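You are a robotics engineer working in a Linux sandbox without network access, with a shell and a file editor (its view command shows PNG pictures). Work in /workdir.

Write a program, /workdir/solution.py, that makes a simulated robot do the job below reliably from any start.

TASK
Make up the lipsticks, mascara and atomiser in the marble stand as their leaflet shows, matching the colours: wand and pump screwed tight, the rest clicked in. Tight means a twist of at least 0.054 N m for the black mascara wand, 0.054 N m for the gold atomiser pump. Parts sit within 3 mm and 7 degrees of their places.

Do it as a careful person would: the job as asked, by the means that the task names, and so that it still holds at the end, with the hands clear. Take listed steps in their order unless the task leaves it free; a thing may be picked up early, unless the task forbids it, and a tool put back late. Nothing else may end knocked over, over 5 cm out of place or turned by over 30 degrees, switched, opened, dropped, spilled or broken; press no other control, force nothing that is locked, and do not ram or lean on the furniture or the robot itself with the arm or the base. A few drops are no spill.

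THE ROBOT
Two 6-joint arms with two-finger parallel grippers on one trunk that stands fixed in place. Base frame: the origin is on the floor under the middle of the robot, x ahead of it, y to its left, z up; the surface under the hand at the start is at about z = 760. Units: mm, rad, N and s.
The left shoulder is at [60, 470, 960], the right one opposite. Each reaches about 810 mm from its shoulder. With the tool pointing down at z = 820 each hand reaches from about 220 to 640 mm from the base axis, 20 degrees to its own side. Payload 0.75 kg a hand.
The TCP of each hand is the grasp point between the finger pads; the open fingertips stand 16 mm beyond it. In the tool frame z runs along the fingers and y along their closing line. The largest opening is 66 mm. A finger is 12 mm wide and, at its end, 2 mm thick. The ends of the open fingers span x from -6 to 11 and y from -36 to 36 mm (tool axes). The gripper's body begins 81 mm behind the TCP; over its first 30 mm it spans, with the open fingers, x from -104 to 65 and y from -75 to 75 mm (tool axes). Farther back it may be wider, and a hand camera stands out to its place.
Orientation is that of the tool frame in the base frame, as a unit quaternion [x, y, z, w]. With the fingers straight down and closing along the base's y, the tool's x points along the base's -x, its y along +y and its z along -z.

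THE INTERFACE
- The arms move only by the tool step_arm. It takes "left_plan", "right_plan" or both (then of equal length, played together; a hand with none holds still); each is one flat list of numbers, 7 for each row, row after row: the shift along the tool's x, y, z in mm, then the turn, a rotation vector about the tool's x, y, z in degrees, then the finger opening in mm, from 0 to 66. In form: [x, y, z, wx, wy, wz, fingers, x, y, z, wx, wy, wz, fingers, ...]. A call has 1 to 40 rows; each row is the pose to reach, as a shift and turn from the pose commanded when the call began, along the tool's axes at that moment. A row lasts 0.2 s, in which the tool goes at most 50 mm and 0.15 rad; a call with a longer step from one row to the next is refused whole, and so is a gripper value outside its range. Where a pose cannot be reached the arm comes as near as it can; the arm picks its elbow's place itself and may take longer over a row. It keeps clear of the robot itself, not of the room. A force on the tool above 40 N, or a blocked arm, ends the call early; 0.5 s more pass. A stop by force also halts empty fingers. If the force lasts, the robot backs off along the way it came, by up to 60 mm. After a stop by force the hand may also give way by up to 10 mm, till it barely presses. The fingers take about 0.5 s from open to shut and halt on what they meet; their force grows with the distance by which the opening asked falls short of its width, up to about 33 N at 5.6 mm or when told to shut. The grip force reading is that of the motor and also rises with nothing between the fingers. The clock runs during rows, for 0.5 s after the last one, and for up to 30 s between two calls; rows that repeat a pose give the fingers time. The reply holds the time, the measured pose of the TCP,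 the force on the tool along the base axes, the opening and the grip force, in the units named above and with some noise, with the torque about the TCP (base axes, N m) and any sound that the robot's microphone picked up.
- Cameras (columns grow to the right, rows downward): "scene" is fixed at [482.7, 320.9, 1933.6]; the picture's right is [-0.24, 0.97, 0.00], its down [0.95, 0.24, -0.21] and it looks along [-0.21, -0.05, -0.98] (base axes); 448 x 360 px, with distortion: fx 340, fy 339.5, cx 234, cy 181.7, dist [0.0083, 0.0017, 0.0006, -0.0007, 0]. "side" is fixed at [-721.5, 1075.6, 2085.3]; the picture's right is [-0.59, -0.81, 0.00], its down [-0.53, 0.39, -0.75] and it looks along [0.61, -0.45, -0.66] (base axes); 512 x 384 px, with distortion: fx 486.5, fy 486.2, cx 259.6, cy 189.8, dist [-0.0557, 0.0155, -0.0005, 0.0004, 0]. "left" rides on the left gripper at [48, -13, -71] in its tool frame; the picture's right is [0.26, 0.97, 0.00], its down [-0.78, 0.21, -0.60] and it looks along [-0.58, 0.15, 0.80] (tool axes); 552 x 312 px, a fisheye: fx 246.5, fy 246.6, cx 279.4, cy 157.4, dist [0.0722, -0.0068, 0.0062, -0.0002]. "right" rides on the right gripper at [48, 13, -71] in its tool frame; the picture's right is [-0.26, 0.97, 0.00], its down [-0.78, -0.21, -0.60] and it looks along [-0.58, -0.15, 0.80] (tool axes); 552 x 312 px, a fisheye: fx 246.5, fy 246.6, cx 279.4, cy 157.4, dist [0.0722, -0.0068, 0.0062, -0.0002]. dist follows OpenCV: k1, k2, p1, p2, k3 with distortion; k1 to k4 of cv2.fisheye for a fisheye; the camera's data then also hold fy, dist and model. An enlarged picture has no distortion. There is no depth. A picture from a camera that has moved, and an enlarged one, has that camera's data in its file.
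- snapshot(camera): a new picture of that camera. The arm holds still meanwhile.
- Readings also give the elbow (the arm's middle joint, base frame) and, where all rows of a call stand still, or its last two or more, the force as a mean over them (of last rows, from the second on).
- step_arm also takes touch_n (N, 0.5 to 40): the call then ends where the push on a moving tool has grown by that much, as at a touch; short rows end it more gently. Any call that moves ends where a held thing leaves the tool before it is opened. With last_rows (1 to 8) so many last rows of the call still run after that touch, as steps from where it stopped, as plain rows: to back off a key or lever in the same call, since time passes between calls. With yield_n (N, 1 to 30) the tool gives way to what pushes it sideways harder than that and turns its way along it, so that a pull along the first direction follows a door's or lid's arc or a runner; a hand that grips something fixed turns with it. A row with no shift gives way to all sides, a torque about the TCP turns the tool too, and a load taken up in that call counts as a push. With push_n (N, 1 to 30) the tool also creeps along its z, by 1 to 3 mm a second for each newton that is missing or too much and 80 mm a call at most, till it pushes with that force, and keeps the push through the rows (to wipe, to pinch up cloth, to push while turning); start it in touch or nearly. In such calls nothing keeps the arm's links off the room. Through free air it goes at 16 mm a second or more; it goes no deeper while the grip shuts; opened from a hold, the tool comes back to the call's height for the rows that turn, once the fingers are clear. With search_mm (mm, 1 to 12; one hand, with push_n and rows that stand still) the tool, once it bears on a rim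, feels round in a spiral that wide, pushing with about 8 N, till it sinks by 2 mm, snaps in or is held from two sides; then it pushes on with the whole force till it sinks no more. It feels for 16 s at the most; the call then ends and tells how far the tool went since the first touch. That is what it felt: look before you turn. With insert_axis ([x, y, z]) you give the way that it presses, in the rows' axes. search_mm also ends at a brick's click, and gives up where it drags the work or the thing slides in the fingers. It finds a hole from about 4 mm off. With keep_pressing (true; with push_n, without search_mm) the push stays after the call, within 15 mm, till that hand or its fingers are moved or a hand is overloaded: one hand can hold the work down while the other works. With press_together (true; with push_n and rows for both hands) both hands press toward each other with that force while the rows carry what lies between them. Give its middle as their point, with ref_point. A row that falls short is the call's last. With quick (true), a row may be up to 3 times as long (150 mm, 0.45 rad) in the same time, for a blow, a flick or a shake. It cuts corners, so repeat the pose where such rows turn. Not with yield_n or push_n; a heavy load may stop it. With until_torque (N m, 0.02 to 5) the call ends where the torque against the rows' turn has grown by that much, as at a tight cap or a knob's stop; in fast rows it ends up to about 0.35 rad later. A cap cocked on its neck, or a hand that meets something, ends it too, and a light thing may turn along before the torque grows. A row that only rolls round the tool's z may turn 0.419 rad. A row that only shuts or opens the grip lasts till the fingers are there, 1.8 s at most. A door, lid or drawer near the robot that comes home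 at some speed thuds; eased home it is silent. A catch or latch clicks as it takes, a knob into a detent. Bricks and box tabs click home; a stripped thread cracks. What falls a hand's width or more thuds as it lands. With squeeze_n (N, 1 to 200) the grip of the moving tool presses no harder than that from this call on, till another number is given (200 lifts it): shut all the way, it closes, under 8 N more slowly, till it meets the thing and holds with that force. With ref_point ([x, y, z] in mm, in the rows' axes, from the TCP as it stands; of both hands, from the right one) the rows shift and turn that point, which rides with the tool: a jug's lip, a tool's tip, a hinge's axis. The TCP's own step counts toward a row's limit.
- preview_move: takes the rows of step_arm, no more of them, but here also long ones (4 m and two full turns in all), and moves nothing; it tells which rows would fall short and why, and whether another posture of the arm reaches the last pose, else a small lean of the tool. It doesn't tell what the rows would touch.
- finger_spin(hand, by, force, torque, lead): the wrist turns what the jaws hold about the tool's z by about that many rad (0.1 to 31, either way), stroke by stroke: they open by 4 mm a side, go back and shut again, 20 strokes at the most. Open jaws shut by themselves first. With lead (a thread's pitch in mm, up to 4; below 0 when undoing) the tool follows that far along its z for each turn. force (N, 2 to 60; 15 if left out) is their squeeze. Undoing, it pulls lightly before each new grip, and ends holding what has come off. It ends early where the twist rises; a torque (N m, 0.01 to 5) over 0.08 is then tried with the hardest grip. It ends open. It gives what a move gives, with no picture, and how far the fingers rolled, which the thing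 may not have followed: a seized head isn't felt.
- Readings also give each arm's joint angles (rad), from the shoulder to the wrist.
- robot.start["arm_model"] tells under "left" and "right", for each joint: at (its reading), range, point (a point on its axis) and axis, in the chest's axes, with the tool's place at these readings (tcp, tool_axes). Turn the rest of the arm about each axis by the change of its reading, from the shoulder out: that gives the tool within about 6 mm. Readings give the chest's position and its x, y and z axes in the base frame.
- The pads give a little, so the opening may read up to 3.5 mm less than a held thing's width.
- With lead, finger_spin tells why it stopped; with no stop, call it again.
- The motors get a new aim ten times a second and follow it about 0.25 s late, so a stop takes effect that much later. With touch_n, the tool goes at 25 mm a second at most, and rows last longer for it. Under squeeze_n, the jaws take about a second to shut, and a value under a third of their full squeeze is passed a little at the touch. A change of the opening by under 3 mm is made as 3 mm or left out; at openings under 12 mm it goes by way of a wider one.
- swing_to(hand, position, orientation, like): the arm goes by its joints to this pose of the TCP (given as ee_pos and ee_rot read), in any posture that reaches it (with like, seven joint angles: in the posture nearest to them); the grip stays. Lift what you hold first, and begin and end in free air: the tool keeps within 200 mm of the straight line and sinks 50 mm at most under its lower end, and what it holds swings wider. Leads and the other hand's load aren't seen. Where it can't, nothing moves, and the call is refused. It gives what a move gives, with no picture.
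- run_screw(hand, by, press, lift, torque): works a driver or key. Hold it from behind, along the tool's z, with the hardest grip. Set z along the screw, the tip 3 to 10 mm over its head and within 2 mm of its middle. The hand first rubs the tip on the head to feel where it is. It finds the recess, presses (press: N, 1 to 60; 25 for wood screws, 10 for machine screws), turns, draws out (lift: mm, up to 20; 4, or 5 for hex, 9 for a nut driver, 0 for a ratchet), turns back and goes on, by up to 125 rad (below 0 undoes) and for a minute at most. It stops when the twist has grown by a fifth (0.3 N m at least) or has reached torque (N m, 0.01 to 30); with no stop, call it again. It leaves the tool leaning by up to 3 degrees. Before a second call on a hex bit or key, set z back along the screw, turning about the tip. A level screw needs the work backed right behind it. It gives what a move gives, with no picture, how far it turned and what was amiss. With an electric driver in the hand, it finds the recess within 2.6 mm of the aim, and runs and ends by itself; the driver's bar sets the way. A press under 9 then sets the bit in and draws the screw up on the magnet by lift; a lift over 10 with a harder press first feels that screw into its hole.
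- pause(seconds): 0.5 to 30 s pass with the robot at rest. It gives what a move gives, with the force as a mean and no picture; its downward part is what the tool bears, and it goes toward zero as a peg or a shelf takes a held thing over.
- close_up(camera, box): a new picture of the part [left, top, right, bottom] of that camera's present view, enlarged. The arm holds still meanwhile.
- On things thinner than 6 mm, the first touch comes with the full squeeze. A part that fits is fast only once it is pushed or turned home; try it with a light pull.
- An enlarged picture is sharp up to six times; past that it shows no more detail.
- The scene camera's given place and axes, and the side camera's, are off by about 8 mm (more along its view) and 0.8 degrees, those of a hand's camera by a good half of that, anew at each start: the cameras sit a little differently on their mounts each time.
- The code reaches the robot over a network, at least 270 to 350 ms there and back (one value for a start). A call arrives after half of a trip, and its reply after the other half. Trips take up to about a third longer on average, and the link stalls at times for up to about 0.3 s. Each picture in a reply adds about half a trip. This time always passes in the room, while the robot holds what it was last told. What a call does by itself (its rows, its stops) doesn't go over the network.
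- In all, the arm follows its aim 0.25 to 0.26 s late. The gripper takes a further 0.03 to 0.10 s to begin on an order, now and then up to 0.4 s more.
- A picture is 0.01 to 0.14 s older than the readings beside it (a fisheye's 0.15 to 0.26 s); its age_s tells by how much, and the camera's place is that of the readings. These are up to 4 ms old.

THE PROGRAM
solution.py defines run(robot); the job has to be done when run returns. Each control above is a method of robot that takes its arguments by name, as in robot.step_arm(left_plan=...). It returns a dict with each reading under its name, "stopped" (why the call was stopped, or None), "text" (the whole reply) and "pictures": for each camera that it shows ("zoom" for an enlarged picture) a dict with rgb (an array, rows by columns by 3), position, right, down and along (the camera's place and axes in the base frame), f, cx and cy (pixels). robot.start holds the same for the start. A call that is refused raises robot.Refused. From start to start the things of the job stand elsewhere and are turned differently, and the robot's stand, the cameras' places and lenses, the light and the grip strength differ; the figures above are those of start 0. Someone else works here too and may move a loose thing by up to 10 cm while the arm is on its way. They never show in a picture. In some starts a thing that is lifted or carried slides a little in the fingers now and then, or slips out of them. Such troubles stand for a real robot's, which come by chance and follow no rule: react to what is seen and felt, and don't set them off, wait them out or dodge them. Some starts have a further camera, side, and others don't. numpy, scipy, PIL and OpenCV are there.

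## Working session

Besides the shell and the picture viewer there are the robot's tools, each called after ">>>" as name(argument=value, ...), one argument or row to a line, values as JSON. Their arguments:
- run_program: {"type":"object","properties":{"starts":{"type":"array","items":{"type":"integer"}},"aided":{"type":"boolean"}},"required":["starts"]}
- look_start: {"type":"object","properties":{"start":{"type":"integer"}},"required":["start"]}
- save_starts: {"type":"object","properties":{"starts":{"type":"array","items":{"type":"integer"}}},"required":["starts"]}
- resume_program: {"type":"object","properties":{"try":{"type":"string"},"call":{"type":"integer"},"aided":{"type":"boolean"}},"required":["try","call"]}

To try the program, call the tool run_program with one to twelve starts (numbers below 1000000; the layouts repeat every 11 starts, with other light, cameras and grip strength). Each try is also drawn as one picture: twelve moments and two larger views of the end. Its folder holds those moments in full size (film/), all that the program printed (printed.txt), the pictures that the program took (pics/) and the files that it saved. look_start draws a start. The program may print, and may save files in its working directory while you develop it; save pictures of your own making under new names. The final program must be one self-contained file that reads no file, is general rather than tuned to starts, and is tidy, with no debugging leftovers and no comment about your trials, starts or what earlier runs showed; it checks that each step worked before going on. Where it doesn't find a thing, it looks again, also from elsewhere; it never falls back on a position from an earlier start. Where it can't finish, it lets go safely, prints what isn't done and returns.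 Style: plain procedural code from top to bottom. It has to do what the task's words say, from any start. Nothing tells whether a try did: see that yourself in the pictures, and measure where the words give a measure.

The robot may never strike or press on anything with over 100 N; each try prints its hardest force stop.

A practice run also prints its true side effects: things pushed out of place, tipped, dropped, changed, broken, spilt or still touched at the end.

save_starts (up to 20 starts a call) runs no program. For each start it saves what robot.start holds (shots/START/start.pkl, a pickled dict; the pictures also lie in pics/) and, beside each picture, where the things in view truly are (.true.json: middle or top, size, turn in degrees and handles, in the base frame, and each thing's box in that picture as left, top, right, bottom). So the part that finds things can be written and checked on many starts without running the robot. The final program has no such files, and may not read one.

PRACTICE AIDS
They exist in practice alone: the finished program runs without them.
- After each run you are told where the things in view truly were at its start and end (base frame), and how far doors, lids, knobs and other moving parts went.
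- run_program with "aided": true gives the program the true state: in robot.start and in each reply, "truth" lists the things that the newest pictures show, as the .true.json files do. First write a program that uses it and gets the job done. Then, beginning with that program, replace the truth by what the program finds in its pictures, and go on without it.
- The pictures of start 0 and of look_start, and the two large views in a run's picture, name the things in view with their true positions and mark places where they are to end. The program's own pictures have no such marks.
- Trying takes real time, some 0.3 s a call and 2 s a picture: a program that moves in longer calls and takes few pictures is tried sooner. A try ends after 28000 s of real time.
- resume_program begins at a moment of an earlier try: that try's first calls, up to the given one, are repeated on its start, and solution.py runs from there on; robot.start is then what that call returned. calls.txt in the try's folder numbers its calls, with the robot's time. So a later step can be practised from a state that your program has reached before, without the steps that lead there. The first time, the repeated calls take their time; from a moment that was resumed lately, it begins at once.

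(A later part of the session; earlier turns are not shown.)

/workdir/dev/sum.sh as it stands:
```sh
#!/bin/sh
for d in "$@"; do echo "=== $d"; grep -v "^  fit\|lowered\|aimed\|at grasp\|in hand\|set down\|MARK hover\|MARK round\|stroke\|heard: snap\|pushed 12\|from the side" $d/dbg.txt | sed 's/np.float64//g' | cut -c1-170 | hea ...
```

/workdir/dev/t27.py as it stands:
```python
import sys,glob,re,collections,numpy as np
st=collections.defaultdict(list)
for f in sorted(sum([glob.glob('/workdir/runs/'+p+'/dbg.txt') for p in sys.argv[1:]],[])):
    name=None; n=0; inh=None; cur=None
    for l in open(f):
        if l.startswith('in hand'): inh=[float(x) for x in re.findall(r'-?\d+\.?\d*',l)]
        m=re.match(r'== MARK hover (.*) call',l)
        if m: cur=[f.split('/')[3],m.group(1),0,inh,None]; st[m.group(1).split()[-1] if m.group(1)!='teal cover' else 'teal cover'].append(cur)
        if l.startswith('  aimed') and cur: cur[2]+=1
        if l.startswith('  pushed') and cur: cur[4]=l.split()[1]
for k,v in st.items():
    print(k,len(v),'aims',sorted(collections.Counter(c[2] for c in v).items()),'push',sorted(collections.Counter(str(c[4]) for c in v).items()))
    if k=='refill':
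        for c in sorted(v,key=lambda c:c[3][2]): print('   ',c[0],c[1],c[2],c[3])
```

>>> run_program(
  starts=[66,67,68,69,70,71,72,73,74,75,76,77],
  aided=true,
)

```text
start 66: the program ran to its end; ended at 1958 s after 1077 calls; force stops 0; side effects: none; picture: runs/039_start66/film.png
truly, at the start (base frame, mm): marble stand middle [481.0, 190.0, 777.0], turned -119.0 degrees; red lipstick case middle [383.0, -138.0, 784.0], turned -71.0 degrees; purple lipstick case middle [455.0, 9.0, 784.0], turned -71.0 degrees; black mascara barrel middle [474.0, -46.0, 795.0], turned -71.0 degrees; teal atomiser flask middle [456.0, -174.0, 796.0], turned -71.0 degrees; red lipstick refill middle [419.0, -64.0, 795.0], turned -71.0 degrees; purple lipstick refill middle [364.0, -83.0, 795.0], turned -71.0 degrees; red lipstick cover middle [345.0, -28.0, 786.0], turned -71.0 degrees; purple lipstick cover middle [400.0, -9.0, 786.0], turned -71.0 degrees; white mascara neck middle [401.0, -193.0, 775.0], turned -71.0 degrees; black mascara wand middle [492.0, -100.0, 825.0], turned -71.0 degrees; gold atomiser pump middle [511.0, -155.0, 820.0], turned -71.0 degrees; teal atomiser cover middle [438.0, -119.0, 776.0], turned -71.0 degrees; refill block middle [430.0, -91.0, 794.0], turned -71.0 degrees; eye pencil middle [719.0, 82.0, 835.0], turned -89.0 degrees; slim lipstick cap middle [736.0, 157.0, 828.0], turned 170.0 degrees
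truly, at the end (base frame, mm): marble stand middle [481.0, 190.0, 777.0], turned -119.0 degrees; red lipstick case middle [525.0, 269.0, 791.0], turned -29.0 degrees; purple lipstick case middle [495.0, 216.0, 791.0], turned -29.0 degrees; black mascara barrel middle [467.0, 164.0, 802.0], turned -32.0 degrees; teal atomiser flask middle [438.0, 112.0, 803.0], turned -30.0 degrees; red lipstick refill middle [525.0, 269.0, 818.0], turned 163.0 degrees; purple lipstick refill middle [495.0, 216.0, 818.0], turned -31.0 degrees; red lipstick cover middle [525.0, 269.0, 832.0], turned -29.0 degrees; purple lipstick cover middle [495.0, 216.0, 832.0], turned -28.0 degrees; white mascara neck middle [467.0, 164.0, 834.0], turned -32.0 degrees; black mascara wand middle [467.0, 164.0, 829.0], turned -95.0 degrees; gold atomiser pump middle [438.0, 112.0, 817.0], turned -86.0 degrees; teal atomiser cover middle [438.0, 112.0, 850.0], turned 117.0 degrees; refill block middle [430.0, -92.0, 794.0], turned -71.0 degrees; lipstick cap middle [738.0, 206.0, 806.0], turned 174.0 degrees; make-up set leaflet middle [517.0, 674.0, 893.0], turned -82.0 degrees
not done: []

start 67: the program ran to its end; ended at 2057 s after 1133 calls; force stops 0; side effects: none; picture: runs/039_start67/film.png
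truly, at the start (base frame, mm): marble stand middle [422.0, 167.0, 777.0], turned -68.0 degrees; red lipstick case middle [354.0, -137.0, 784.0], turned -82.0 degrees; purple lipstick case middle [452.0, -5.0, 784.0], turned -82.0 degrees; black mascara barrel middle [460.0, -63.0, 795.0], turned -82.0 degrees; teal atomiser flask middle [419.0, -186.0, 796.0], turned -82.0 degrees; red lipstick refill middle [403.0, -71.0, 795.0], turned -82.0 degrees; purple lipstick refill middle [345.0, -79.0, 795.0], turned -82.0 degrees; red lipstick cover middle [337.0, -22.0, 786.0], turned -82.0 degrees; purple lipstick cover middle [395.0, -14.0, 786.0], turned -82.0 degrees; white mascara neck middle [362.0, -194.0, 775.0], turned -82.0 degrees; black mascara wand middle [468.0, -120.0, 825.0], turned -82.0 degrees; gold atomiser pump middle [477.0, -178.0, 820.0], turned -82.0 degrees; teal atomiser cover middle [411.0, -128.0, 776.0], turned -82.0 degrees; refill block middle [409.0, -100.0, 794.0], turned -82.0 degrees
truly, at the end (base frame, mm): marble stand middle [422.0, 167.0, 777.0], turned -68.0 degrees; red lipstick case middle [389.0, 250.0, 791.0], turned -158.0 degrees; purple lipstick case middle [411.0, 195.0, 791.0], turned 22.0 degrees; black mascara barrel middle [433.0, 139.0, 802.0], turned 19.0 degrees; teal atomiser flask middle [455.0, 83.0, 803.0], turned 21.0 degrees; red lipstick refill middle [389.0, 250.0, 818.0], turned -8.0 degrees; purple lipstick refill middle [411.0, 195.0, 818.0], turned -11.0 degrees; red lipstick cover middle [389.0, 250.0, 832.0], turned -6.0 degrees; purple lipstick cover middle [411.0, 195.0, 832.0], turned 165.0 degrees; black mascara wand middle [433.0, 139.0, 829.0], turned -100.0 degrees; gold atomiser pump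 middle [455.0, 83.0, 817.0], turned -116.0 degrees; teal atomiser cover middle [455.0, 83.0, 850.0], turned -78.0 degrees; refill block middle [407.0, -100.0, 794.0], turned -82.0 degrees; make-up set leaflet middle [515.0, 574.0, 893.0], turned -91.0 degrees; lipstick cap middle [738.0, 206.0, 806.0], turned 174.0 degrees; lipstick cap middle [737.0, 181.0, 816.0], turned 172.0 degrees
not done: []

start 68: the program ran to its end; ended at 1917 s after 1016 calls; force stops 0; side effects: none; picture: runs/039_start68/film.png
truly, at the start (base frame, mm): marble stand middle [462.0, 220.0, 777.0], turned -71.0 degrees; red lipstick case middle [368.0, -98.0, 784.0], turned -101.0 degrees; purple lipstick case middle [504.0, -7.0, 784.0], turned -101.0 degrees; black mascara barrel middle [493.0, -64.0, 795.0], turned -101.0 degrees; teal atomiser flask middle [414.0, -166.0, 796.0], turned -101.0 degrees; red lipstick refill middle [436.0, -53.0, 795.0], turned -101.0 degrees; purple lipstick refill middle [379.0, -41.0, 795.0], turned -101.0 degrees; red lipstick cover middle [390.0, 16.0, 786.0], turned -101.0 degrees; purple lipstick cover middle [447.0, 4.0, 786.0], turned -101.0 degrees; white mascara neck middle [357.0, -155.0, 775.0], turned -101.0 degrees; black mascara wand middle [482.0, -121.0, 825.0], turned -101.0 degrees; gold atomiser pump middle [470.0, -178.0, 820.0], turned -101.0 degrees; teal atomiser cover middle [425.0, -109.0, 776.0], turned -101.0 degrees; refill block middle [432.0, -81.0, 794.0], turned -101.0 degrees
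truly, at the end (base frame, mm): marble stand middle [462.0, 220.0, 777.0], turned -71.0 degrees; red lipstick case middle [434.0, 305.0, 791.0], turned 19.0 degrees; purple lipstick case middle [453.0, 248.0, 791.0], turned -73.0 degrees; black mascara barrel middle [472.0, 191.0, 802.0], turned 106.0 degrees; teal atomiser flask middle [491.0, 134.0, 803.0], turned 18.0 degrees; red lipstick refill middle [434.0, 305.0, 818.0], turned -12.0 degrees; purple lipstick refill middle [453.0, 248.0, 818.0], turned -15.0 degrees; red lipstick cover middle [434.0, 305.0, 832.0], turned -6.0 degrees; purple lipstick cover middle [453.0, 248.0, 832.0], turned -45.0 degrees; black mascara wand middle [472.0, 191.0, 829.0], turned -87.0 degrees; gold atomiser pump middle [491.0, 134.0, 817.0], turned -121.0 degrees; teal atomiser cover middle [491.0, 134.0, 850.0], turned -11.0 degrees; refill block middle [431.0, -82.0, 794.0], turned -101.0 degrees; make-up set leaflet middle [465.0, 659.0, 893.0], turned -100.0 degrees; lipstick cap middle [738.0, 206.0, 806.0], turned 174.0 degrees; lipstick cap middle [737.0, 181.0, 816.0], turned 172.0 degrees
not done: []

start 69: the program ran to its end; ended at 1923 s after 1064 calls; force stops 0; side effects: none; picture: runs/039_start69/film.png
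truly, at the start (base frame, mm): marble stand middle [465.0, 187.0, 777.0], turned -93.0 degrees; red lipstick case middle [366.0, -104.0, 784.0], turned -104.0 degrees; purple lipstick case middle [507.0, -20.0, 784.0], turned -104.0 degrees; black mascara barrel middle [492.0, -77.0, 795.0], turned -104.0 degrees; teal atomiser flask middle [408.0, -175.0, 796.0], turned -104.0 degrees; red lipstick refill middle [436.0, -62.0, 795.0], turned -104.0 degrees; purple lipstick refill middle [380.0, -48.0, 795.0], turned -104.0 degrees; red lipstick cover middle [394.0, 8.0, 786.0], turned -104.0 degrees; purple lipstick cover middle [451.0, -6.0, 786.0], turned -104.0 degrees; white mascara neck middle [351.0, -160.0, 775.0], turned -104.0 degrees; black mascara wand middle [478.0, -133.0, 825.0], turned -104.0 degrees; gold atomiser pump middle [464.0, -189.0, 820.0], turned -104.0 degrees; teal atomiser cover middle [422.0, -118.0, 776.0], turned -104.0 degrees; refill block middle [431.0, -91.0, 794.0], turned -104.0 degrees; eye pencil middle [719.0, 82.0, 835.0], turned -89.0 degrees; slim lipstick cap middle [736.0, 157.0, 828.0], turned 170.0 degrees
truly, at the end (base frame, mm): marble stand middle [465.0, 188.0, 777.0], turned -93.0 degrees; red lipstick case middle [469.0, 278.0, 791.0], turned -2.0 degrees; purple lipstick case middle [466.0, 218.0, 791.0], turned -93.0 degrees; black mascara barrel middle [463.0, 158.0, 802.0], turned -6.0 degrees; teal atomiser flask middle [461.0, 98.0, 803.0], turned 177.0 degrees; red lipstick refill middle [469.0, 278.0, 818.0], turned -33.0 degrees; purple lipstick refill middle [466.0, 218.0, 818.0], turned -34.0 degrees; red lipstick cover middle [469.0, 278.0, 832.0], turned -31.0 degrees; purple lipstick cover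 middle [466.0, 218.0, 832.0], turned -67.0 degrees; white mascara neck middle [463.0, 158.0, 834.0], turned -31.0 degrees; black mascara wand middle [463.0, 158.0, 829.0], turned -104.0 degrees; gold atomiser pump middle [461.0, 98.0, 817.0], turned -115.0 degrees; teal atomiser cover middle [461.0, 98.0, 850.0], turned 66.0 degrees; refill block middle [430.0, -91.0, 794.0], turned -104.0 degrees; make-up set leaflet middle [502.0, 612.0, 893.0], turned -82.0 degrees; lipstick cap middle [738.0, 206.0, 806.0], turned 174.0 degrees
not done: []

start 70: the program ran to its end; ended at 2028 s after 1130 calls; force stops 0; side effects: none; picture: runs/039_start70/film.png
truly, at the start (base frame, mm): marble stand middle [458.0, 171.0, 777.0], turned -83.0 degrees; red lipstick case middle [317.0, -118.0, 784.0], turned -94.0 degrees; purple lipstick case middle [441.0, -11.0, 784.0], turned -94.0 degrees; black mascara barrel middle [437.0, -68.0, 795.0], turned -94.0 degrees; teal atomiser flask middle [371.0, -180.0, 796.0], turned -94.0 degrees; red lipstick refill middle [379.0, -64.0, 795.0], turned -94.0 degrees; purple lipstick refill middle [321.0, -60.0, 795.0], turned -94.0 degrees; red lipstick cover middle [325.0, -3.0, 786.0], turned -94.0 degrees; purple lipstick cover middle [383.0, -7.0, 786.0], turned -94.0 degrees; white mascara neck middle [313.0, -176.0, 775.0], turned -94.0 degrees; black mascara wand middle [433.0, -126.0, 825.0], turned -94.0 degrees; gold atomiser pump middle [429.0, -184.0, 820.0], turned -94.0 degrees; teal atomiser cover middle [375.0, -122.0, 776.0], turned -94.0 degrees; refill block middle [379.0, -93.0, 794.0], turned -94.0 degrees
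truly, at the end (base frame, mm): marble stand middle [458.0, 171.0, 777.0], turned -83.0 degrees; red lipstick case middle [447.0, 260.0, 791.0], turned 98.0 degrees; purple lipstick case middle [455.0, 201.0, 791.0], turned -82.0 degrees; black mascara barrel middle [462.0, 141.0, 802.0], turned 4.0 degrees; teal atomiser flask middle [469.0, 82.0, 803.0], turned 8.0 degrees; red lipstick refill middle [447.0, 260.0, 818.0], turned -176.0 degrees; purple lipstick refill middle [455.0, 201.0, 818.0], turned -23.0 degrees; red lipstick cover middle [447.0, 260.0, 832.0], turned -18.0 degrees; purple lipstick cover middle [455.0, 201.0, 832.0], turned -17.0 degrees; black mascara wand middle [462.0, 141.0, 829.0], turned -30.0 degrees; gold atomiser pump middle [469.0, 82.0, 817.0], turned -104.0 degrees; teal atomiser cover middle [469.0, 82.0, 850.0], turned -21.0 degrees; refill block middle [378.0, -96.0, 794.0], turned -94.0 degrees; make-up set leaflet middle [476.0, 565.0, 893.0], turned -77.0 degrees; lipstick cap middle [738.0, 206.0, 806.0], turned 174.0 degrees; lipstick cap middle [737.0, 181.0, 816.0], turned 172.0 degrees
not done: []

start 71: the program ran to its end; ended at 1961 s after 1072 calls; force stops 0; side effects: none; picture: runs/039_start71/film.png
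truly, at the start (base frame, mm): marble stand middle [474.0, 163.0, 777.0], turned -112.0 degrees; red lipstick case middle [361.0, -145.0, 784.0], turned -78.0 degrees; purple lipstick case middle [450.0, -7.0, 784.0], turned -78.0 degrees; black mascara barrel middle [463.0, -63.0, 795.0], turned -78.0 degrees; teal atomiser flask middle [430.0, -189.0, 796.0], turned -78.0 degrees; red lipstick refill middle [406.0, -76.0, 795.0], turned -78.0 degrees; purple lipstick refill middle [349.0, -88.0, 795.0], turned -78.0 degrees; red lipstick cover middle [337.0, -31.0, 786.0], turned -78.0 degrees; purple lipstick cover middle [394.0, -19.0, 786.0], turned -78.0 degrees; white mascara neck middle [374.0, -201.0, 775.0], turned -78.0 degrees; black mascara wand middle [475.0, -120.0, 825.0], turned -78.0 degrees; gold atomiser pump middle [487.0, -177.0, 820.0], turned -78.0 degrees; teal atomiser cover middle [418.0, -132.0, 776.0], turned -78.0 degrees; refill block middle [414.0, -104.0, 794.0], turned -78.0 degrees
truly, at the end (base frame, mm): marble stand middle [474.0, 163.0, 777.0], turned -112.0 degrees; red lipstick case middle [508.0, 246.0, 791.0], turned -22.0 degrees; purple lipstick case middle [485.0, 190.0, 791.0], turned -22.0 degrees; black mascara barrel middle [463.0, 135.0, 802.0], turned 155.0 degrees; teal atomiser flask middle [440.0, 80.0, 803.0], turned -22.0 degrees; red lipstick refill middle [508.0, 246.0, 818.0], turned -55.0 degrees; purple lipstick refill middle [485.0, 190.0, 818.0], turned -53.0 degrees; red lipstick cover middle [508.0, 246.0, 832.0], turned -52.0 degrees; purple lipstick cover middle [485.0, 190.0, 832.0], turned -61.0 degrees; white mascara neck middle [463.0, 135.0, 834.0], turned -62.0 degrees; black mascara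 wand middle [463.0, 135.0, 829.0], turned -101.0 degrees; gold atomiser pump middle [440.0, 80.0, 817.0], turned -86.0 degrees; teal atomiser cover middle [440.0, 80.0, 850.0], turned -50.0 degrees; refill block middle [413.0, -104.0, 794.0], turned -78.0 degrees; make-up set leaflet middle [528.0, 571.0, 893.0], turned -85.0 degrees; lipstick cap middle [738.0, 206.0, 806.0], turned 174.0 degrees
not done: []

start 72: the program ran to its end; ended at 2153 s after 1156 calls; force stops 0; side effects: none; picture: runs/039_start72/film.png
truly, at the start (base frame, mm): marble stand middle [485.0, 178.0, 777.0], turned -108.0 degrees; red lipstick case middle [342.0, -108.0, 784.0], turned -104.0 degrees; purple lipstick case middle [483.0, -23.0, 784.0], turned -104.0 degrees; black mascara barrel middle [469.0, -79.0, 795.0], turned -104.0 degrees; teal atomiser flask middle [385.0, -178.0, 796.0], turned -104.0 degrees; red lipstick refill middle [413.0, -65.0, 795.0], turned -104.0 degrees; purple lipstick refill middle [356.0, -52.0, 795.0], turned -104.0 degrees; red lipstick cover middle [370.0, 5.0, 786.0], turned -104.0 degrees; purple lipstick cover middle [426.0, -9.0, 786.0], turned -104.0 degrees; white mascara neck middle [329.0, -164.0, 775.0], turned -104.0 degrees; black mascara wand middle [455.0, -136.0, 825.0], turned -104.0 degrees; gold atomiser pump middle [441.0, -192.0, 820.0], turned -104.0 degrees; teal atomiser cover middle [399.0, -122.0, 776.0], turned -104.0 degrees; refill block middle [408.0, -94.0, 794.0], turned -104.0 degrees; eye pencil middle [719.0, 82.0, 835.0], turned -89.0 degrees; slim lipstick cap middle [736.0, 157.0, 828.0], turned 170.0 degrees
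truly, at the end (base frame, mm): marble stand middle [482.0, 181.0, 777.0], turned -110.0 degrees; red lipstick case middle [513.0, 266.0, 791.0], turned -19.0 degrees; purple lipstick case middle [493.0, 210.0, 791.0], turned -109.0 degrees; black mascara barrel middle [472.0, 153.0, 802.0], turned -23.0 degrees; teal atomiser flask middle [451.0, 97.0, 803.0], turned -21.0 degrees; red lipstick refill middle [513.0, 266.0, 818.0], turned -50.0 degrees; purple lipstick refill middle [493.0, 210.0, 818.0], turned -48.0 degrees; red lipstick cover middle [513.0, 266.0, 832.0], turned -45.0 degrees; purple lipstick cover middle [493.0, 210.0, 832.0], turned -45.0 degrees; white mascara neck middle [472.0, 153.0, 834.0], turned 164.0 degrees; black mascara wand middle [472.0, 153.0, 829.0], turned -119.0 degrees; gold atomiser pump middle [451.0, 97.0, 817.0], turned -106.0 degrees; teal atomiser cover middle [451.0, 97.0, 850.0], turned -49.0 degrees; refill block middle [408.0, -96.0, 794.0], turned -104.0 degrees; lipstick cap middle [738.0, 206.0, 806.0], turned 174.0 degrees; lipstick cap middle [737.0, 181.0, 816.0], turned 172.0 degrees
not done: []

start 73: the program ran to its end; ended at 2262 s after 1221 calls; force stops 0; side effects: ts red refill on the floor; picture: runs/039_start73/film.png
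truly, at the start (base frame, mm): marble stand middle [475.0, 176.0, 777.0], turned -105.0 degrees; red lipstick case middle [326.0, -118.0, 784.0], turned -85.0 degrees; purple lipstick case middle [430.0, 9.0, 784.0], turned -85.0 degrees; black mascara barrel middle [436.0, -49.0, 795.0], turned -85.0 degrees; teal atomiser flask middle [389.0, -170.0, 796.0], turned -85.0 degrees; red lipstick refill middle [378.0, -55.0, 795.0], turned -85.0 degrees; purple lipstick refill middle [320.0, -60.0, 795.0], turned -85.0 degrees; red lipstick cover middle [315.0, -2.0, 786.0], turned -85.0 degrees; purple lipstick cover middle [372.0, 3.0, 786.0], turned -85.0 degrees; white mascara neck middle [331.0, -176.0, 775.0], turned -85.0 degrees; black mascara wand middle [441.0, -107.0, 825.0], turned -85.0 degrees; gold atomiser pump middle [447.0, -165.0, 820.0], turned -85.0 degrees; teal atomiser cover middle [383.0, -112.0, 776.0], turned -85.0 degrees; refill block middle [383.0, -83.0, 794.0], turned -85.0 degrees
truly, at the end (base frame, mm): marble stand middle [474.0, 176.0, 777.0], turned -105.0 degrees; red lipstick case middle [497.0, 263.0, 791.0], turned -16.0 degrees; purple lipstick case middle [482.0, 205.0, 791.0], turned -15.0 degrees; black mascara barrel middle [467.0, 147.0, 802.0], turned -17.0 degrees; teal atomiser flask middle [452.0, 89.0, 803.0], turned -16.0 degrees; red lipstick refill middle [1.0, 394.0, 8.0], turned 22.0 degrees; purple lipstick refill middle [482.0, 205.0, 818.0], turned -47.0 degrees; red lipstick cover middle [312.0, -5.0, 786.0], turned -84.0 degrees; purple lipstick cover middle [482.0, 205.0, 832.0], turned -34.0 degrees; white mascara neck middle [467.0, 147.0, 834.0], turned -14.0 degrees; black mascara wand middle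 [467.0, 147.0, 829.0], turned -98.0 degrees; gold atomiser pump middle [452.0, 89.0, 817.0], turned -99.0 degrees; teal atomiser cover middle [452.0, 89.0, 850.0], turned 128.0 degrees; refill block middle [381.0, -86.0, 794.0], turned -84.0 degrees; make-up set leaflet middle [453.0, 598.0, 893.0], turned -107.0 degrees; lipstick cap middle [738.0, 206.0, 806.0], turned 174.0 degrees
not done: ['red refill', 'red cover']

start 74: the program ran to its end; ended at 1733 s after 992 calls; force stops 0; side effects: none; picture: runs/039_start74/film.png
truly, at the start (base frame, mm): marble stand middle [482.0, 173.0, 777.0], turned -66.0 degrees; red lipstick case middle [347.0, -117.0, 784.0], turned -87.0 degrees; purple lipstick case middle [456.0, 5.0, 784.0], turned -87.0 degrees; black mascara barrel middle [460.0, -53.0, 795.0], turned -87.0 degrees; teal atomiser flask middle [408.0, -172.0, 796.0], turned -87.0 degrees; red lipstick refill middle [402.0, -56.0, 795.0], turned -87.0 degrees; purple lipstick refill middle [344.0, -59.0, 795.0], turned -87.0 degrees; red lipstick cover middle [340.0, -1.0, 786.0], turned -87.0 degrees; purple lipstick cover middle [398.0, 2.0, 786.0], turned -87.0 degrees; white mascara neck middle [350.0, -175.0, 775.0], turned -87.0 degrees; black mascara wand middle [463.0, -110.0, 825.0], turned -87.0 degrees; gold atomiser pump middle [466.0, -168.0, 820.0], turned -87.0 degrees; teal atomiser cover middle [405.0, -114.0, 776.0], turned -87.0 degrees; refill block middle [405.0, -85.0, 794.0], turned -87.0 degrees; eye pencil middle [719.0, 82.0, 835.0], turned -89.0 degrees; slim lipstick cap middle [736.0, 157.0, 828.0], turned 170.0 degrees
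truly, at the end (base frame, mm): marble stand middle [482.0, 173.0, 777.0], turned -66.0 degrees; red lipstick case middle [445.0, 255.0, 791.0], turned 24.0 degrees; purple lipstick case middle [470.0, 201.0, 791.0], turned 24.0 degrees; black mascara barrel middle [494.0, 146.0, 802.0], turned 21.0 degrees; teal atomiser flask middle [518.0, 91.0, 803.0], turned -66.0 degrees; red lipstick refill middle [445.0, 255.0, 818.0], turned -6.0 degrees; purple lipstick refill middle [470.0, 201.0, 818.0], turned -7.0 degrees; red lipstick cover middle [445.0, 255.0, 832.0], turned -1.0 degrees; purple lipstick cover middle [470.0, 201.0, 832.0], turned -70.0 degrees; black mascara wand middle [494.0, 146.0, 829.0], turned -110.0 degrees; gold atomiser pump middle [518.0, 91.0, 817.0], turned -110.0 degrees; teal atomiser cover middle [518.0, 91.0, 850.0], turned -34.0 degrees; refill block middle [403.0, -85.0, 794.0], turned -87.0 degrees; make-up set leaflet middle [486.0, 613.0, 893.0], turned -74.0 degrees; lipstick cap middle [738.0, 206.0, 806.0], turned 174.0 degrees; lipstick cap middle [737.0, 181.0, 816.0], turned 172.0 degrees
not done: []

start 75: the program ran to its end; ended at 2049 s after 1133 calls; force stops 0; side effects: none; picture: runs/039_start75/film.png
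truly, at the start (base frame, mm): marble stand middle [437.0, 180.0, 777.0], turned -117.0 degrees; red lipstick case middle [372.0, -129.0, 784.0], turned -78.0 degrees; purple lipstick case middle [461.0, 8.0, 784.0], turned -78.0 degrees; black mascara barrel middle [473.0, -48.0, 795.0], turned -78.0 degrees; teal atomiser flask middle [441.0, -174.0, 796.0], turned -78.0 degrees; red lipstick refill middle [417.0, -60.0, 795.0], turned -78.0 degrees; purple lipstick refill middle [360.0, -73.0, 795.0], turned -78.0 degrees; red lipstick cover middle [348.0, -16.0, 786.0], turned -78.0 degrees; purple lipstick cover middle [405.0, -4.0, 786.0], turned -78.0 degrees; white mascara neck middle [384.0, -186.0, 775.0], turned -78.0 degrees; black mascara wand middle [485.0, -105.0, 825.0], turned -78.0 degrees; gold atomiser pump middle [498.0, -162.0, 820.0], turned -78.0 degrees; teal atomiser cover middle [429.0, -117.0, 776.0], turned -78.0 degrees; refill block middle [425.0, -88.0, 794.0], turned -78.0 degrees; eye pencil middle [719.0, 82.0, 835.0], turned -89.0 degrees
truly, at the end (base frame, mm): marble stand middle [437.0, 180.0, 777.0], turned -117.0 degrees; red lipstick case middle [478.0, 260.0, 791.0], turned -27.0 degrees; purple lipstick case middle [451.0, 207.0, 791.0], turned -26.0 degrees; black mascara barrel middle [424.0, 153.0, 802.0], turned 60.0 degrees; teal atomiser flask middle [396.0, 100.0, 803.0], turned -28.0 degrees; red lipstick refill middle [478.0, 260.0, 818.0], turned -57.0 degrees; purple lipstick refill middle [451.0, 207.0, 818.0], turned -57.0 degrees; red lipstick cover middle [478.0, 260.0, 832.0], turned -56.0 degrees; purple lipstick cover middle [451.0, 207.0, 832.0], turned -52.0 degrees; white mascara neck middle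 [424.0, 153.0, 834.0], turned 158.0 degrees; black mascara wand middle [424.0, 153.0, 829.0], turned -93.0 degrees; gold atomiser pump middle [396.0, 100.0, 817.0], turned -77.0 degrees; teal atomiser cover middle [396.0, 100.0, 850.0], turned -85.0 degrees; refill block middle [423.0, -89.0, 794.0], turned -78.0 degrees; make-up set leaflet middle [477.0, 616.0, 893.0], turned -89.0 degrees; lipstick cap middle [738.0, 206.0, 806.0], turned 174.0 degrees
not done: []

start 76: the program ran to its end; ended at 1749 s after 1003 calls; force stops 0; side effects: none; picture: runs/039_start76/film.png
truly, at the start (base frame, mm): marble stand middle [437.0, 180.0, 777.0], turned -92.0 degrees; red lipstick case middle [350.0, -128.0, 784.0], turned -88.0 degrees; purple lipstick case middle [463.0, -9.0, 784.0], turned -88.0 degrees; black mascara barrel middle [465.0, -67.0, 795.0], turned -88.0 degrees; teal atomiser flask middle [410.0, -185.0, 796.0], turned -88.0 degrees; red lipstick refill middle [407.0, -69.0, 795.0], turned -88.0 degrees; purple lipstick refill middle [349.0, -71.0, 795.0], turned -88.0 degrees; red lipstick cover middle [347.0, -13.0, 786.0], turned -88.0 degrees; purple lipstick cover middle [405.0, -11.0, 786.0], turned -88.0 degrees; white mascara neck middle [352.0, -186.0, 775.0], turned -88.0 degrees; black mascara wand middle [466.0, -125.0, 825.0], turned -88.0 degrees; gold atomiser pump middle [468.0, -183.0, 820.0], turned -88.0 degrees; teal atomiser cover middle [408.0, -127.0, 776.0], turned -88.0 degrees; refill block middle [409.0, -98.0, 794.0], turned -88.0 degrees; eye pencil middle [719.0, 82.0, 835.0], turned -89.0 degrees; slim lipstick cap middle [736.0, 157.0, 828.0], turned 170.0 degrees
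truly, at the end (base frame, mm): marble stand middle [438.0, 179.0, 777.0], turned -92.0 degrees; red lipstick case middle [441.0, 269.0, 791.0], turned -2.0 degrees; purple lipstick case middle [438.0, 209.0, 791.0], turned -92.0 degrees; black mascara barrel middle [437.0, 149.0, 802.0], turned -5.0 degrees; teal atomiser flask middle [435.0, 89.0, 803.0], turned -92.0 degrees; red lipstick refill middle [441.0, 269.0, 818.0], turned -32.0 degrees; purple lipstick refill middle [438.0, 209.0, 818.0], turned -33.0 degrees; red lipstick cover middle [441.0, 269.0, 832.0], turned -27.0 degrees; purple lipstick cover middle [438.0, 209.0, 832.0], turned -59.0 degrees; white mascara neck middle [437.0, 149.0, 834.0], turned -4.0 degrees; black mascara wand middle [437.0, 149.0, 829.0], turned -81.0 degrees; gold atomiser pump middle [435.0, 89.0, 817.0], turned -97.0 degrees; teal atomiser cover middle [435.0, 89.0, 850.0], turned 175.0 degrees; refill block middle [408.0, -100.0, 794.0], turned -88.0 degrees; make-up set leaflet middle [447.0, 613.0, 893.0], turned -81.0 degrees; lipstick cap middle [738.0, 206.0, 806.0], turned 174.0 degrees
not done: []

start 77: the program ran to its end; ended at 2190 s after 1153 calls; force stops 0; side effects: ts red refill on the floor; picture: runs/039_start77/film.png
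truly, at the start (base frame, mm): marble stand middle [481.0, 190.0, 777.0], turned -119.0 degrees; red lipstick case middle [383.0, -138.0, 784.0], turned -71.0 degrees; purple lipstick case middle [455.0, 9.0, 784.0], turned -71.0 degrees; black mascara barrel middle [474.0, -46.0, 795.0], turned -71.0 degrees; teal atomiser flask middle [456.0, -174.0, 796.0], turned -71.0 degrees; red lipstick refill middle [419.0, -64.0, 795.0], turned -71.0 degrees; purple lipstick refill middle [364.0, -83.0, 795.0], turned -71.0 degrees; red lipstick cover middle [345.0, -28.0, 786.0], turned -71.0 degrees; purple lipstick cover middle [400.0, -9.0, 786.0], turned -71.0 degrees; white mascara neck middle [401.0, -193.0, 775.0], turned -71.0 degrees; black mascara wand middle [492.0, -100.0, 825.0], turned -71.0 degrees; gold atomiser pump middle [511.0, -155.0, 820.0], turned -71.0 degrees; teal atomiser cover middle [438.0, -119.0, 776.0], turned -71.0 degrees; refill block middle [430.0, -91.0, 794.0], turned -71.0 degrees; eye pencil middle [719.0, 82.0, 835.0], turned -89.0 degrees
truly, at the end (base frame, mm): marble stand middle [481.0, 190.0, 777.0], turned -119.0 degrees; red lipstick case middle [524.0, 270.0, 791.0], turned 61.0 degrees; purple lipstick case middle [496.0, 216.0, 791.0], turned -29.0 degrees; black mascara barrel middle [467.0, 164.0, 802.0], turned -32.0 degrees; teal atomiser flask middle [438.0, 111.0, 803.0], turned -30.0 degrees; red lipstick refill middle [262.0, -162.0, 8.0], turned -67.0 degrees; purple lipstick refill middle [496.0, 216.0, 818.0], turned -29.0 degrees; red lipstick cover middle [345.0, -29.0, 786.0], turned -71.0 degrees; purple lipstick cover middle [496.0, 216.0, 832.0], turned -29.0 degrees; white mascara neck middle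 [467.0, 164.0, 834.0], turned -22.0 degrees; black mascara wand middle [467.0, 164.0, 829.0], turned -97.0 degrees; gold atomiser pump middle [438.0, 111.0, 817.0], turned -61.0 degrees; teal atomiser cover middle [438.0, 111.0, 850.0], turned -29.0 degrees; refill block middle [430.0, -91.0, 794.0], turned -71.0 degrees; lipstick cap middle [738.0, 206.0, 806.0], turned 174.0 degrees; lipstick cap middle [737.0, 181.0, 816.0], turned 172.0 degrees
not done: ['red refill', 'red cover']
```

```bash
cd /workdir/runs; for d in 039_*; do cp $d/dbg.txt /workdir/logs/$d.txt; echo "=== $d"; grep "Trouble\|TOPPLE\|found\|pick up\|Not done\|Error\|EVENT " $d/dbg.txt | sed 's/np.float64//g' | cut -c1-130 | head -20; done
```

```text
=== 039_start66
TOPPLE {'teal cover', 'red refill'} {'purple cover', 'barrel'} ['purple refill', 'purple refill']
  EVENT shift barrel [-11.61  19.69   0.  ]
Trouble: the barrel is not where it was
found barrel table [340.75  48.72 790.01] [0.   0.01 1.  ] [([340.0, 51.0, 790.0], 0)]
TOPPLED red refill [405.33  48.3  760.  ] 12 True
Trouble: the red refill is not where it was
found red refill table [407.62  48.39 769.26] [-0.96  0.26  0.05] [([406.0, 49.0, 768.0], 90)]
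pick up red refill left 60.0 -0.87
EVENT stuck purple refill
EVENT stuck purple refill
Trouble: the purple refill does not go in
  EVENT shift purple cover [-31.76   2.78   0.  ]
Trouble: the purple cover is not where it was
found purple cover table [341.35  53.34 781.62] [ 0. -0.  1.] [([339.0, 52.0, 782.0], 0)]
TOPPLED teal cover [378.29 105.78 760.  ] 420 True
Trouble: the teal cover is not where it was
found teal cover table [365.51 106.03 770.54] [-0.65  0.76  0.03] [([362.0, 108.0, 770.0], 88)]
pick up teal cover left 90.0 1.0
pick up teal cover right 55.0 -0.82
=== 039_start67
TOPPLE {'purple cover', 'red case'} {'flask', 'neck'} ['pump', 'pump']
TOPPLED red case [367.28  26.5  760.  ] 76 True
Trouble: the red case is not where it was
found red case table [357.77  24.32 772.01] [-1.   -0.07  0.01] [([348.0, 24.0, 772.0], 90)]
pick up red case left 90.0 1.0
pick up red case left 90.0 -1.0
pick up red case left 60.0 -0.87
  EVENT shift flask [-25.49   9.92   0.  ]
Trouble: the flask is not where it was
found flask table [339.69  50.23 790.98] [-0. -0.  1.] [([330.0, 51.0, 791.0], 0)]
TOPPLED purple cover [347.18 108.84 760.  ] 9 False
Trouble: the purple cover is not where it was
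found purple cover table [349.01 120.1  771.51] [-1.   -0.05  0.02] [([339.0, 121.0, 771.0], 89)]
pick up purple cover left 45.0 0.71
  EVENT shift neck [-68.99  35.42   0.  ]
Trouble: the neck is not where it was
found neck table [340.08  50.88 770.  ] [-0. -0.  1.] [([331.0, 51.0, 770.0], 0)]
EVENT stuck pump
Trouble: the pump does not go in
EVENT stuck pump
=== 039_start68
TOPPLE {'neck', 'barrel'} {'red refill', 'teal cover'} ['red cover', 'red cover']
TOPPLED barrel [339.26  42.49 760.  ] 116 True
Trouble: the barrel is not where it was
found barrel table [324.05  40.94 769.85] [-0.1   0.99  0.02] [([321.0, 42.0, 770.0], 90)]
pick up barrel left 55.0 -0.82
  EVENT shift red refill [ 3.57 31.29  0.  ]
Trouble: the red refill is not where it was
found red refill table [328.88  51.35 790.3 ] [-0. -0.  1.] [([325.0, 52.0, 790.0], 0)]
EVENT stuck red cover
EVENT stuck red cover
Trouble: the red cover does not go in
TOPPLED neck [356.53  46.48 760.  ] 389 True
Trouble: the neck is not where it was
found neck table [367.99  46.43 767.39] [0.4  0.91 0.  ] [([363.0, 49.0, 767.0], 90)]
pick up neck left 40.0 0.64
  EVENT shift teal cover [13.97 33.61  0.  ]
Trouble: the teal cover is not where it was
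found teal cover table [329.11  51.62 771.01] [0. 0. 1.] [([325.0, 54.0, 771.0], 0)]
=== 039_start69
TOPPLE {'flask', 'teal cover'} {'purple cover', 'red case'} ['', '']
  EVENT shift red case [-49.98 -28.27   0.  ]
Trouble: the red case is not where it was
found red case table [333.45  49.29 778.99] [-0.01 -0.    1.  ] [([335.0, 51.0, 779.0], 0)]
TOPPLED flask [355.75 103.21 760.  ] 50 False
Trouble: the flask is not where it was
found flask table [357.14 122.1  773.97] [-0.71  0.7  -0.03] [([360.0, 125.0, 774.0], 90)]
pick up flask left 90.0 1.0
pick up flask right 55.0 -0.82
  EVENT shift purple cover [-22.06  71.85   0.  ]
Trouble: the purple cover is not where it was
found purple cover table [331.46  50.58 781.63] [ 0. -0.  1.] [([334.0, 52.0, 782.0], 0)]
Trouble: the purple cover is not where it was
found purple cover table [287.42  24.33 781.64] [0. 0. 1.] [([290.0, 26.0, 782.0], 0)]
TOPPLED teal cover [375.78  61.81 760.  ] 190 False
Trouble: the teal cover is not where it was
found teal cover table [371.63  59.62 770.55] [-1.   -0.    0.03] [([374.0, 64.0, 770.0], 88)]
pick up teal cover left 40.0 0.64
=== 039_start70
TOPPLE {'red case', 'red refill'} {'neck', 'barrel'} ['wand', 'wand']
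TOPPLED red case [275.29  22.09 760.  ] 205 True
Trouble: the red case is not where it was
found red case table [273.36  46.72 772.02] [0.44 0.9  0.01] [([271.0, 48.0, 772.0], 90)]
pick up red case left 55.0 -0.82
  EVENT shift barrel [-18.08  34.57   0.  ]
Trouble: the barrel is not where it was
found barrel table [301.56  70.44 790.  ] [-0.01 -0.01  1.  ] [([299.0, 69.0, 790.0], 0)]
TOPPLED red refill [291.08  29.61 760.  ] 121 True
Trouble: the red refill is not where it was
found red refill table [293.32  30.51 767.95] [ 0.57  0.82 -0.  ] [([292.0, 32.0, 768.0], 90)]
pick up red refill left 50.0 0.77
  EVENT shift neck [17.96 69.96  0.  ]
Trouble: the neck is not where it was
found neck table [301.67  71.28 770.  ] [-0. -0.  1.] [([299.0, 70.0, 770.0], 0)]
EVENT stuck wand
Trouble: the wand does not go in
EVENT stuck wand
Trouble: the wand does not go in
pick up wand left 55.0 0.82
=== 039_start71
TOPPLE {'barrel', 'purple cover'} {'teal cover', 'flask'} ['purple refill', 'purple refill']
Trouble: the red case is not where it was
found red case table [332.85 120.46 778.99] [-0.01 -0.    1.  ] [([334.0, 121.0, 779.0], 0)]
TOPPLED barrel [346.83  11.07 760.  ] 6 True
Trouble: the barrel is not where it was
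found barrel table [333.69  41.4  769.78] [-1.   -0.02  0.02] [([335.0, 43.0, 770.0], 90)]
pick up barrel left 50.0 0.77
  EVENT shift flask [-50.05  -2.1    0.  ]
Trouble: the flask is not where it was
found flask table [352.37  39.98 790.95] [-0.01 -0.01  1.  ] [([354.0, 41.0, 791.0], 0)]
EVENT stuck purple refill
EVENT stuck purple refill
Trouble: the purple refill does not go in
TOPPLED purple cover [366.74 100.21 760.  ] 80 False
Trouble: the purple cover is not where it was
found purple cover table [342.29  95.6  771.48] [-0.29  0.96  0.02] [([343.0, 98.0, 771.0], 89)]
pick up purple cover left 65.0 -0.91
  EVENT shift teal cover [-35.38  10.38   0.  ]
Trouble: the teal cover is not where it was
found teal cover table [341.92  51.46 771.  ] [0. 0. 1.] [([342.0, 52.0, 771.0], 0)]
=== 039_start72
TOPPLE {'neck', 'flask'} {'red case', 'red refill'} ['pump', 'pump']
  EVENT shift red case [ 5.68 -8.95  0.  ]
TOPPLED flask [325.91  14.75 760.  ] 28 True
Trouble: the flask is not where it was
found flask table [327.48  25.01 774.  ] [0.24 0.97 0.01] [([324.0, 26.0, 774.0], 90)]
pick up flask left 55.0 -0.82
Trouble: the left hand has come down on something
found flask table [326.86  24.76 774.01] [0.24 0.97 0.01] [([324.0, 26.0, 774.0], 90)]
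pick up flask left 55.0 -0.82
Trouble: the left hand has come down on something
found flask table [326.48  24.76 774.02] [0.24 0.97 0.01] [([324.0, 26.0, 774.0], 90)]
pick up flask left 55.0 -0.82
  EVENT shift red refill [-44.08  -3.79   0.  ]
Trouble: the red refill is not where it was
found red refill table [321.82  58.33 790.33] [-0.   -0.01  1.  ] [([319.0, 57.0, 790.0], 0)]
TOPPLED neck [380.52  45.   760.  ] 204 True
Trouble: the neck is not where it was
found neck table [402.19  73.29 767.39] [0.83 0.56 0.  ] [([400.0, 75.0, 767.0], 90)]
pick up neck left 100.0 0.98
pick up neck right 55.0 -0.82
=== 039_start73
TOPPLE {'red refill', 'teal cover'} {'purple cover', 'barrel'} ['red cover', 'red cover']
  EVENT shift barrel [-37.28   1.42   0.  ]
Trouble: the barrel is not where it was
found barrel table [302.21  71.59 790.01] [-0.   -0.01  1.  ] [([298.0, 70.0, 790.0], 0)]
TOPPLED red refill [328.39 139.74 760.  ] 20 False
Trouble: the red refill is not where it was
Trouble: the red refill is nowhere to be seen
Trouble: the red refill is nowhere to be seen
  EVENT shift purple cover [-19.34 -12.61   0.  ]
Trouble: the purple cover is not where it was
found purple cover table [360.35  74.08 781.61] [ 0.01 -0.    1.  ] [([358.0, 73.0, 782.0], 0)]
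Trouble: the teal cover is not where it was
found teal cover table [386.7  137.48 770.98] [0. 0. 1.] [([385.0, 137.0, 771.0], 0)]
TOPPLED teal cover [372.39 125.56 760.  ] 512 True
Trouble: the teal cover is not where it was
found teal cover table [382.66 134.38 770.53] [0.13 0.99 0.03] [([380.0, 136.0, 770.0], 88)]
pick up teal cover left 50.0 -0.77
Not done: red refill, red cover
=== 039_start74
TOPPLE {'purple cover', 'red case'} {'neck', 'flask'} ['', '']
TOPPLED red case [278.68  82.84 760.  ] 21 False
Trouble: the red case is not where it was
found red case table [272.7  104.95 772.01] [ 0.87  0.5  -0.01] [([271.0, 107.0, 772.0], 88)]
pick up red case left 60.0 -0.87
  EVENT shift flask [62.79 46.77  0.  ]
Trouble: the flask is not where it was
found flask table [298.62  59.73 791.  ] [-0. -0.  1.] [([299.0, 63.0, 791.0], 0)]
TOPPLED purple cover [362.15  44.13 760.  ] 395 True
Trouble: the purple cover is not where it was
found purple cover table [378.63  40.95 781.61] [0. 0. 1.] [([379.0, 46.0, 782.0], 0)]
  EVENT shift neck [28.09 36.45  0.  ]
Trouble: the neck is not where it was
found neck table [310.01  61.74 769.99] [-0. -0.  1.] [([310.0, 65.0, 770.0], 0)]
=== 039_start75
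TOPPLE {'barrel', 'neck'} {'teal cover', 'red refill'} ['wand', 'wand']
TOPPLED barrel [292.69  29.69 760.  ] 19 True
Trouble: the barrel is not where it was
found barrel table [274.94  35.03 769.85] [0.05 1.   0.02] [([274.0, 32.0, 770.0], 90)]
pick up barrel left 55.0 -0.82
  EVENT shift red refill [-44.69  -2.75   0.  ]
Trouble: the red refill is not where it was
found red refill table [320.62  58.88 790.31] [-0.   -0.01  1.  ] [([319.0, 56.0, 790.0], 0)]
TOPPLED neck [308.28  79.82 760.  ] 209 False
Trouble: the neck is not where it was
found neck table [311.69  89.85 767.4 ] [0. 1. 0.] [([309.0, 88.0, 767.0], 90)]
pick up neck left 55.0 -0.82
Trouble: the left hand has come down on something
EVENT stuck wand
Trouble: the wand does not go in
EVENT stuck wand
Trouble: the wand does not go in
pick up wand left 55.0 -0.82
  EVENT shift teal cover [-38.49  88.13   0.  ]
Trouble: the teal cover is not where it was
=== 039_start76
TOPPLE {'teal cover', 'flask'} {'red case', 'purple cover'} ['purple refill', 'purple refill']
  EVENT shift red case [ -2.89 -16.78   0.  ]
TOPPLED flask [313.6 133.5 760. ] 5 False
Trouble: the flask is not where it was
found flask table [332.95 152.66 774.02] [-0.16  0.99  0.02] [([337.0, 156.0, 774.0], 90)]
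pick up flask left 55.0 -0.82
EVENT stuck purple refill
EVENT stuck purple refill
Trouble: the purple refill does not go in
  EVENT shift purple cover [-21.73  -5.2    0.  ]
Trouble: the purple cover is not where it was
found purple cover table [320.8   63.26 781.63] [ 0. -0.  1.] [([324.0, 65.0, 782.0], 0)]
TOPPLED teal cover [331.03  99.19 760.  ] 134 False
Trouble: the teal cover is not where it was
found teal cover table [333.98 100.86 770.58] [0.19 0.98 0.  ] [([337.0, 105.0, 770.0], 90)]
pick up teal cover left 55.0 -0.82
=== 039_start77
TOPPLE {'red case', 'red refill'} {'barrel', 'neck'} ['pump', 'pump']
TOPPLED red case [369.67  73.06 760.  ] 31 False
Trouble: the red case is not where it was
found red case table [358.04  80.24 771.98] [-0.98 -0.21  0.  ] [([356.0, 79.0, 772.0], 90)]
pick up red case left 45.0 0.71
  EVENT shift barrel [-34.67  -3.75   0.  ]
Trouble: the barrel is not where it was
found barrel table [342.09  50.12 790.01] [-0.01 -0.01  1.  ] [([340.0, 49.0, 790.0], 0)]
TOPPLED red refill [311.53 -29.29 760.  ] 27 True
Trouble: the red refill is not where it was
Trouble: the red refill is nowhere to be seen
Trouble: the red refill is nowhere to be seen
  EVENT shift neck [  7.18 -16.21   0.  ]
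EVENT stuck pump
Trouble: the pump does not go in
EVENT stuck pump
Trouble: the pump does not go in
pick up pump right 55.0 -0.82
Not done: red refill, red cover
```

```bash
cd /workdir/runs; python3 ../dev/t27.py '039_*' | grep aims; python3 ../dev/t24b.py '039_*' v 2>&1 | cut -c1-220 | head -70
```

```text
case 32 aims [(1, 32)] push [('None', 32)]
barrel 12 aims [(1, 12)] push [('None', 12)]
flask 14 aims [(1, 14)] push [('None', 14)]
refill 28 aims [(0, 6), (1, 22)] push [('12', 7), ('22', 14), ('30', 1), ('None', 6)]
cover 24 aims [(0, 2), (1, 22)] push [('12', 3), ('22', 11), ('30', 8), ('None', 2)]
neck 12 aims [(1, 11), (2, 1)] push [('22', 9), ('30', 3)]
wand 16 aims [(0, 4), (1, 6), (2, 5), (3, 1)] push [('None', 16)]
pump 18 aims [(0, 6), (1, 9), (2, 2), (3, 1)] push [('None', 18)]
teal cover 12 aims [(1, 12)] push [('12', 1), ('22', 8), ('30', 3)]
66 wand 40 1:19 -1:17 2:17 0:17 0:20 1:25
66 pump 41 0:7 0:17 1:20 0:16 0:13 0:17
67 wand 39 32:14 3:20 3:18 0:20 0:20 0:21
67 pump 40 0:16 0:11 1:16 0:19 0:14 0:14
68 wand 39 32:19 0:19 3:14 0:12 1:19 -1:19
68 pump 41 0:15 0:16 2:15 0:10 1:22 0:18
69 wand 40 2:16 0:25 3:22 0:18 0:15 0:18
69 pump 40 0:10 0:17 1:15 0:18 0:16 0:14
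70 wand 42 5:8 6:9 5:13 4:15 0:21 0:23
70 pump 40 3:18 -1:16 0:13 0:7 0:19 0:13
71 wand 40 3:13 0:21 3:19 0:21 -1:21 1:21
71 pump 40 4:12 3:20 1:15 0:22 0:15 0:14
72 wand 40 29:16 1:24 2:18 0:13 1:17 0:18
72 pump 40 5:17 0:21 1:17 -1:13 1:12 0:15
73 wand 43 6:8 5:11 3:21 0:20 0:14 0:22
73 pump 39 32:17 0:20 0:14 0:11 0:11 0:14
74 wand 40 0:17 0:13 2:11 0:18 1:16 -1:14
74 pump 40 20:21 0:16(g20.0,t3) 3:12 -1:11 0:11 0:10
75 wand 40 3:14 0:20 3:16 0:23 0:25 0:20
75 pump 41 0:15 0:19 0:17 0:24 0:15 0:14
76 wand 40 26:17 0:19 2:20 0:17 0:14 0:23
76 pump 41 0:11 0:13 1:6 1:15 -1:12 0:18
77 wand 40 1:15 0:20 2:17 0:16 0:16 0:19
77 pump 40 5:16 0:16 2:15 0:10 0:11 0:11
free 831 [-0.041  0.015  0.051  0.152  0.186]
tight 111 [0.06  0.099 0.135 0.162 0.215]
703 1.2 2.4 [6 6 6 6 6 6 6 6 7 7 7 7 7 7 9]
max mean of 2 [np.float64(5.0), np.float64(5.5), np.float64(6.0), np.float64(6.5), np.float64(7.5)]
lag1 0.14 lag5 0.07
run means [-0.   0.   0.1  0.2  0.2  0.4  0.5  0.9  0.9  1.   1.   1.   1.2  1.3
  1.4  1.5  1.5  2.2  2.4  2.5  2.5  2.9  3.4  3.8]
gaps [(19.8, 20.1), (19.1, 19.8), (19.9, 19.9), (18.8, 20.4), (19.8, 19.8), (18.9, 20.5), (20.0, 20.0), (18.9, 20.5), (19.7, 19.9), (18.9, 20.2), (19.9, 19.9), (19.2, 20.4), (20.0, 20.0), (19.1, 20.3), (19.8, 19.9), (19.
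```

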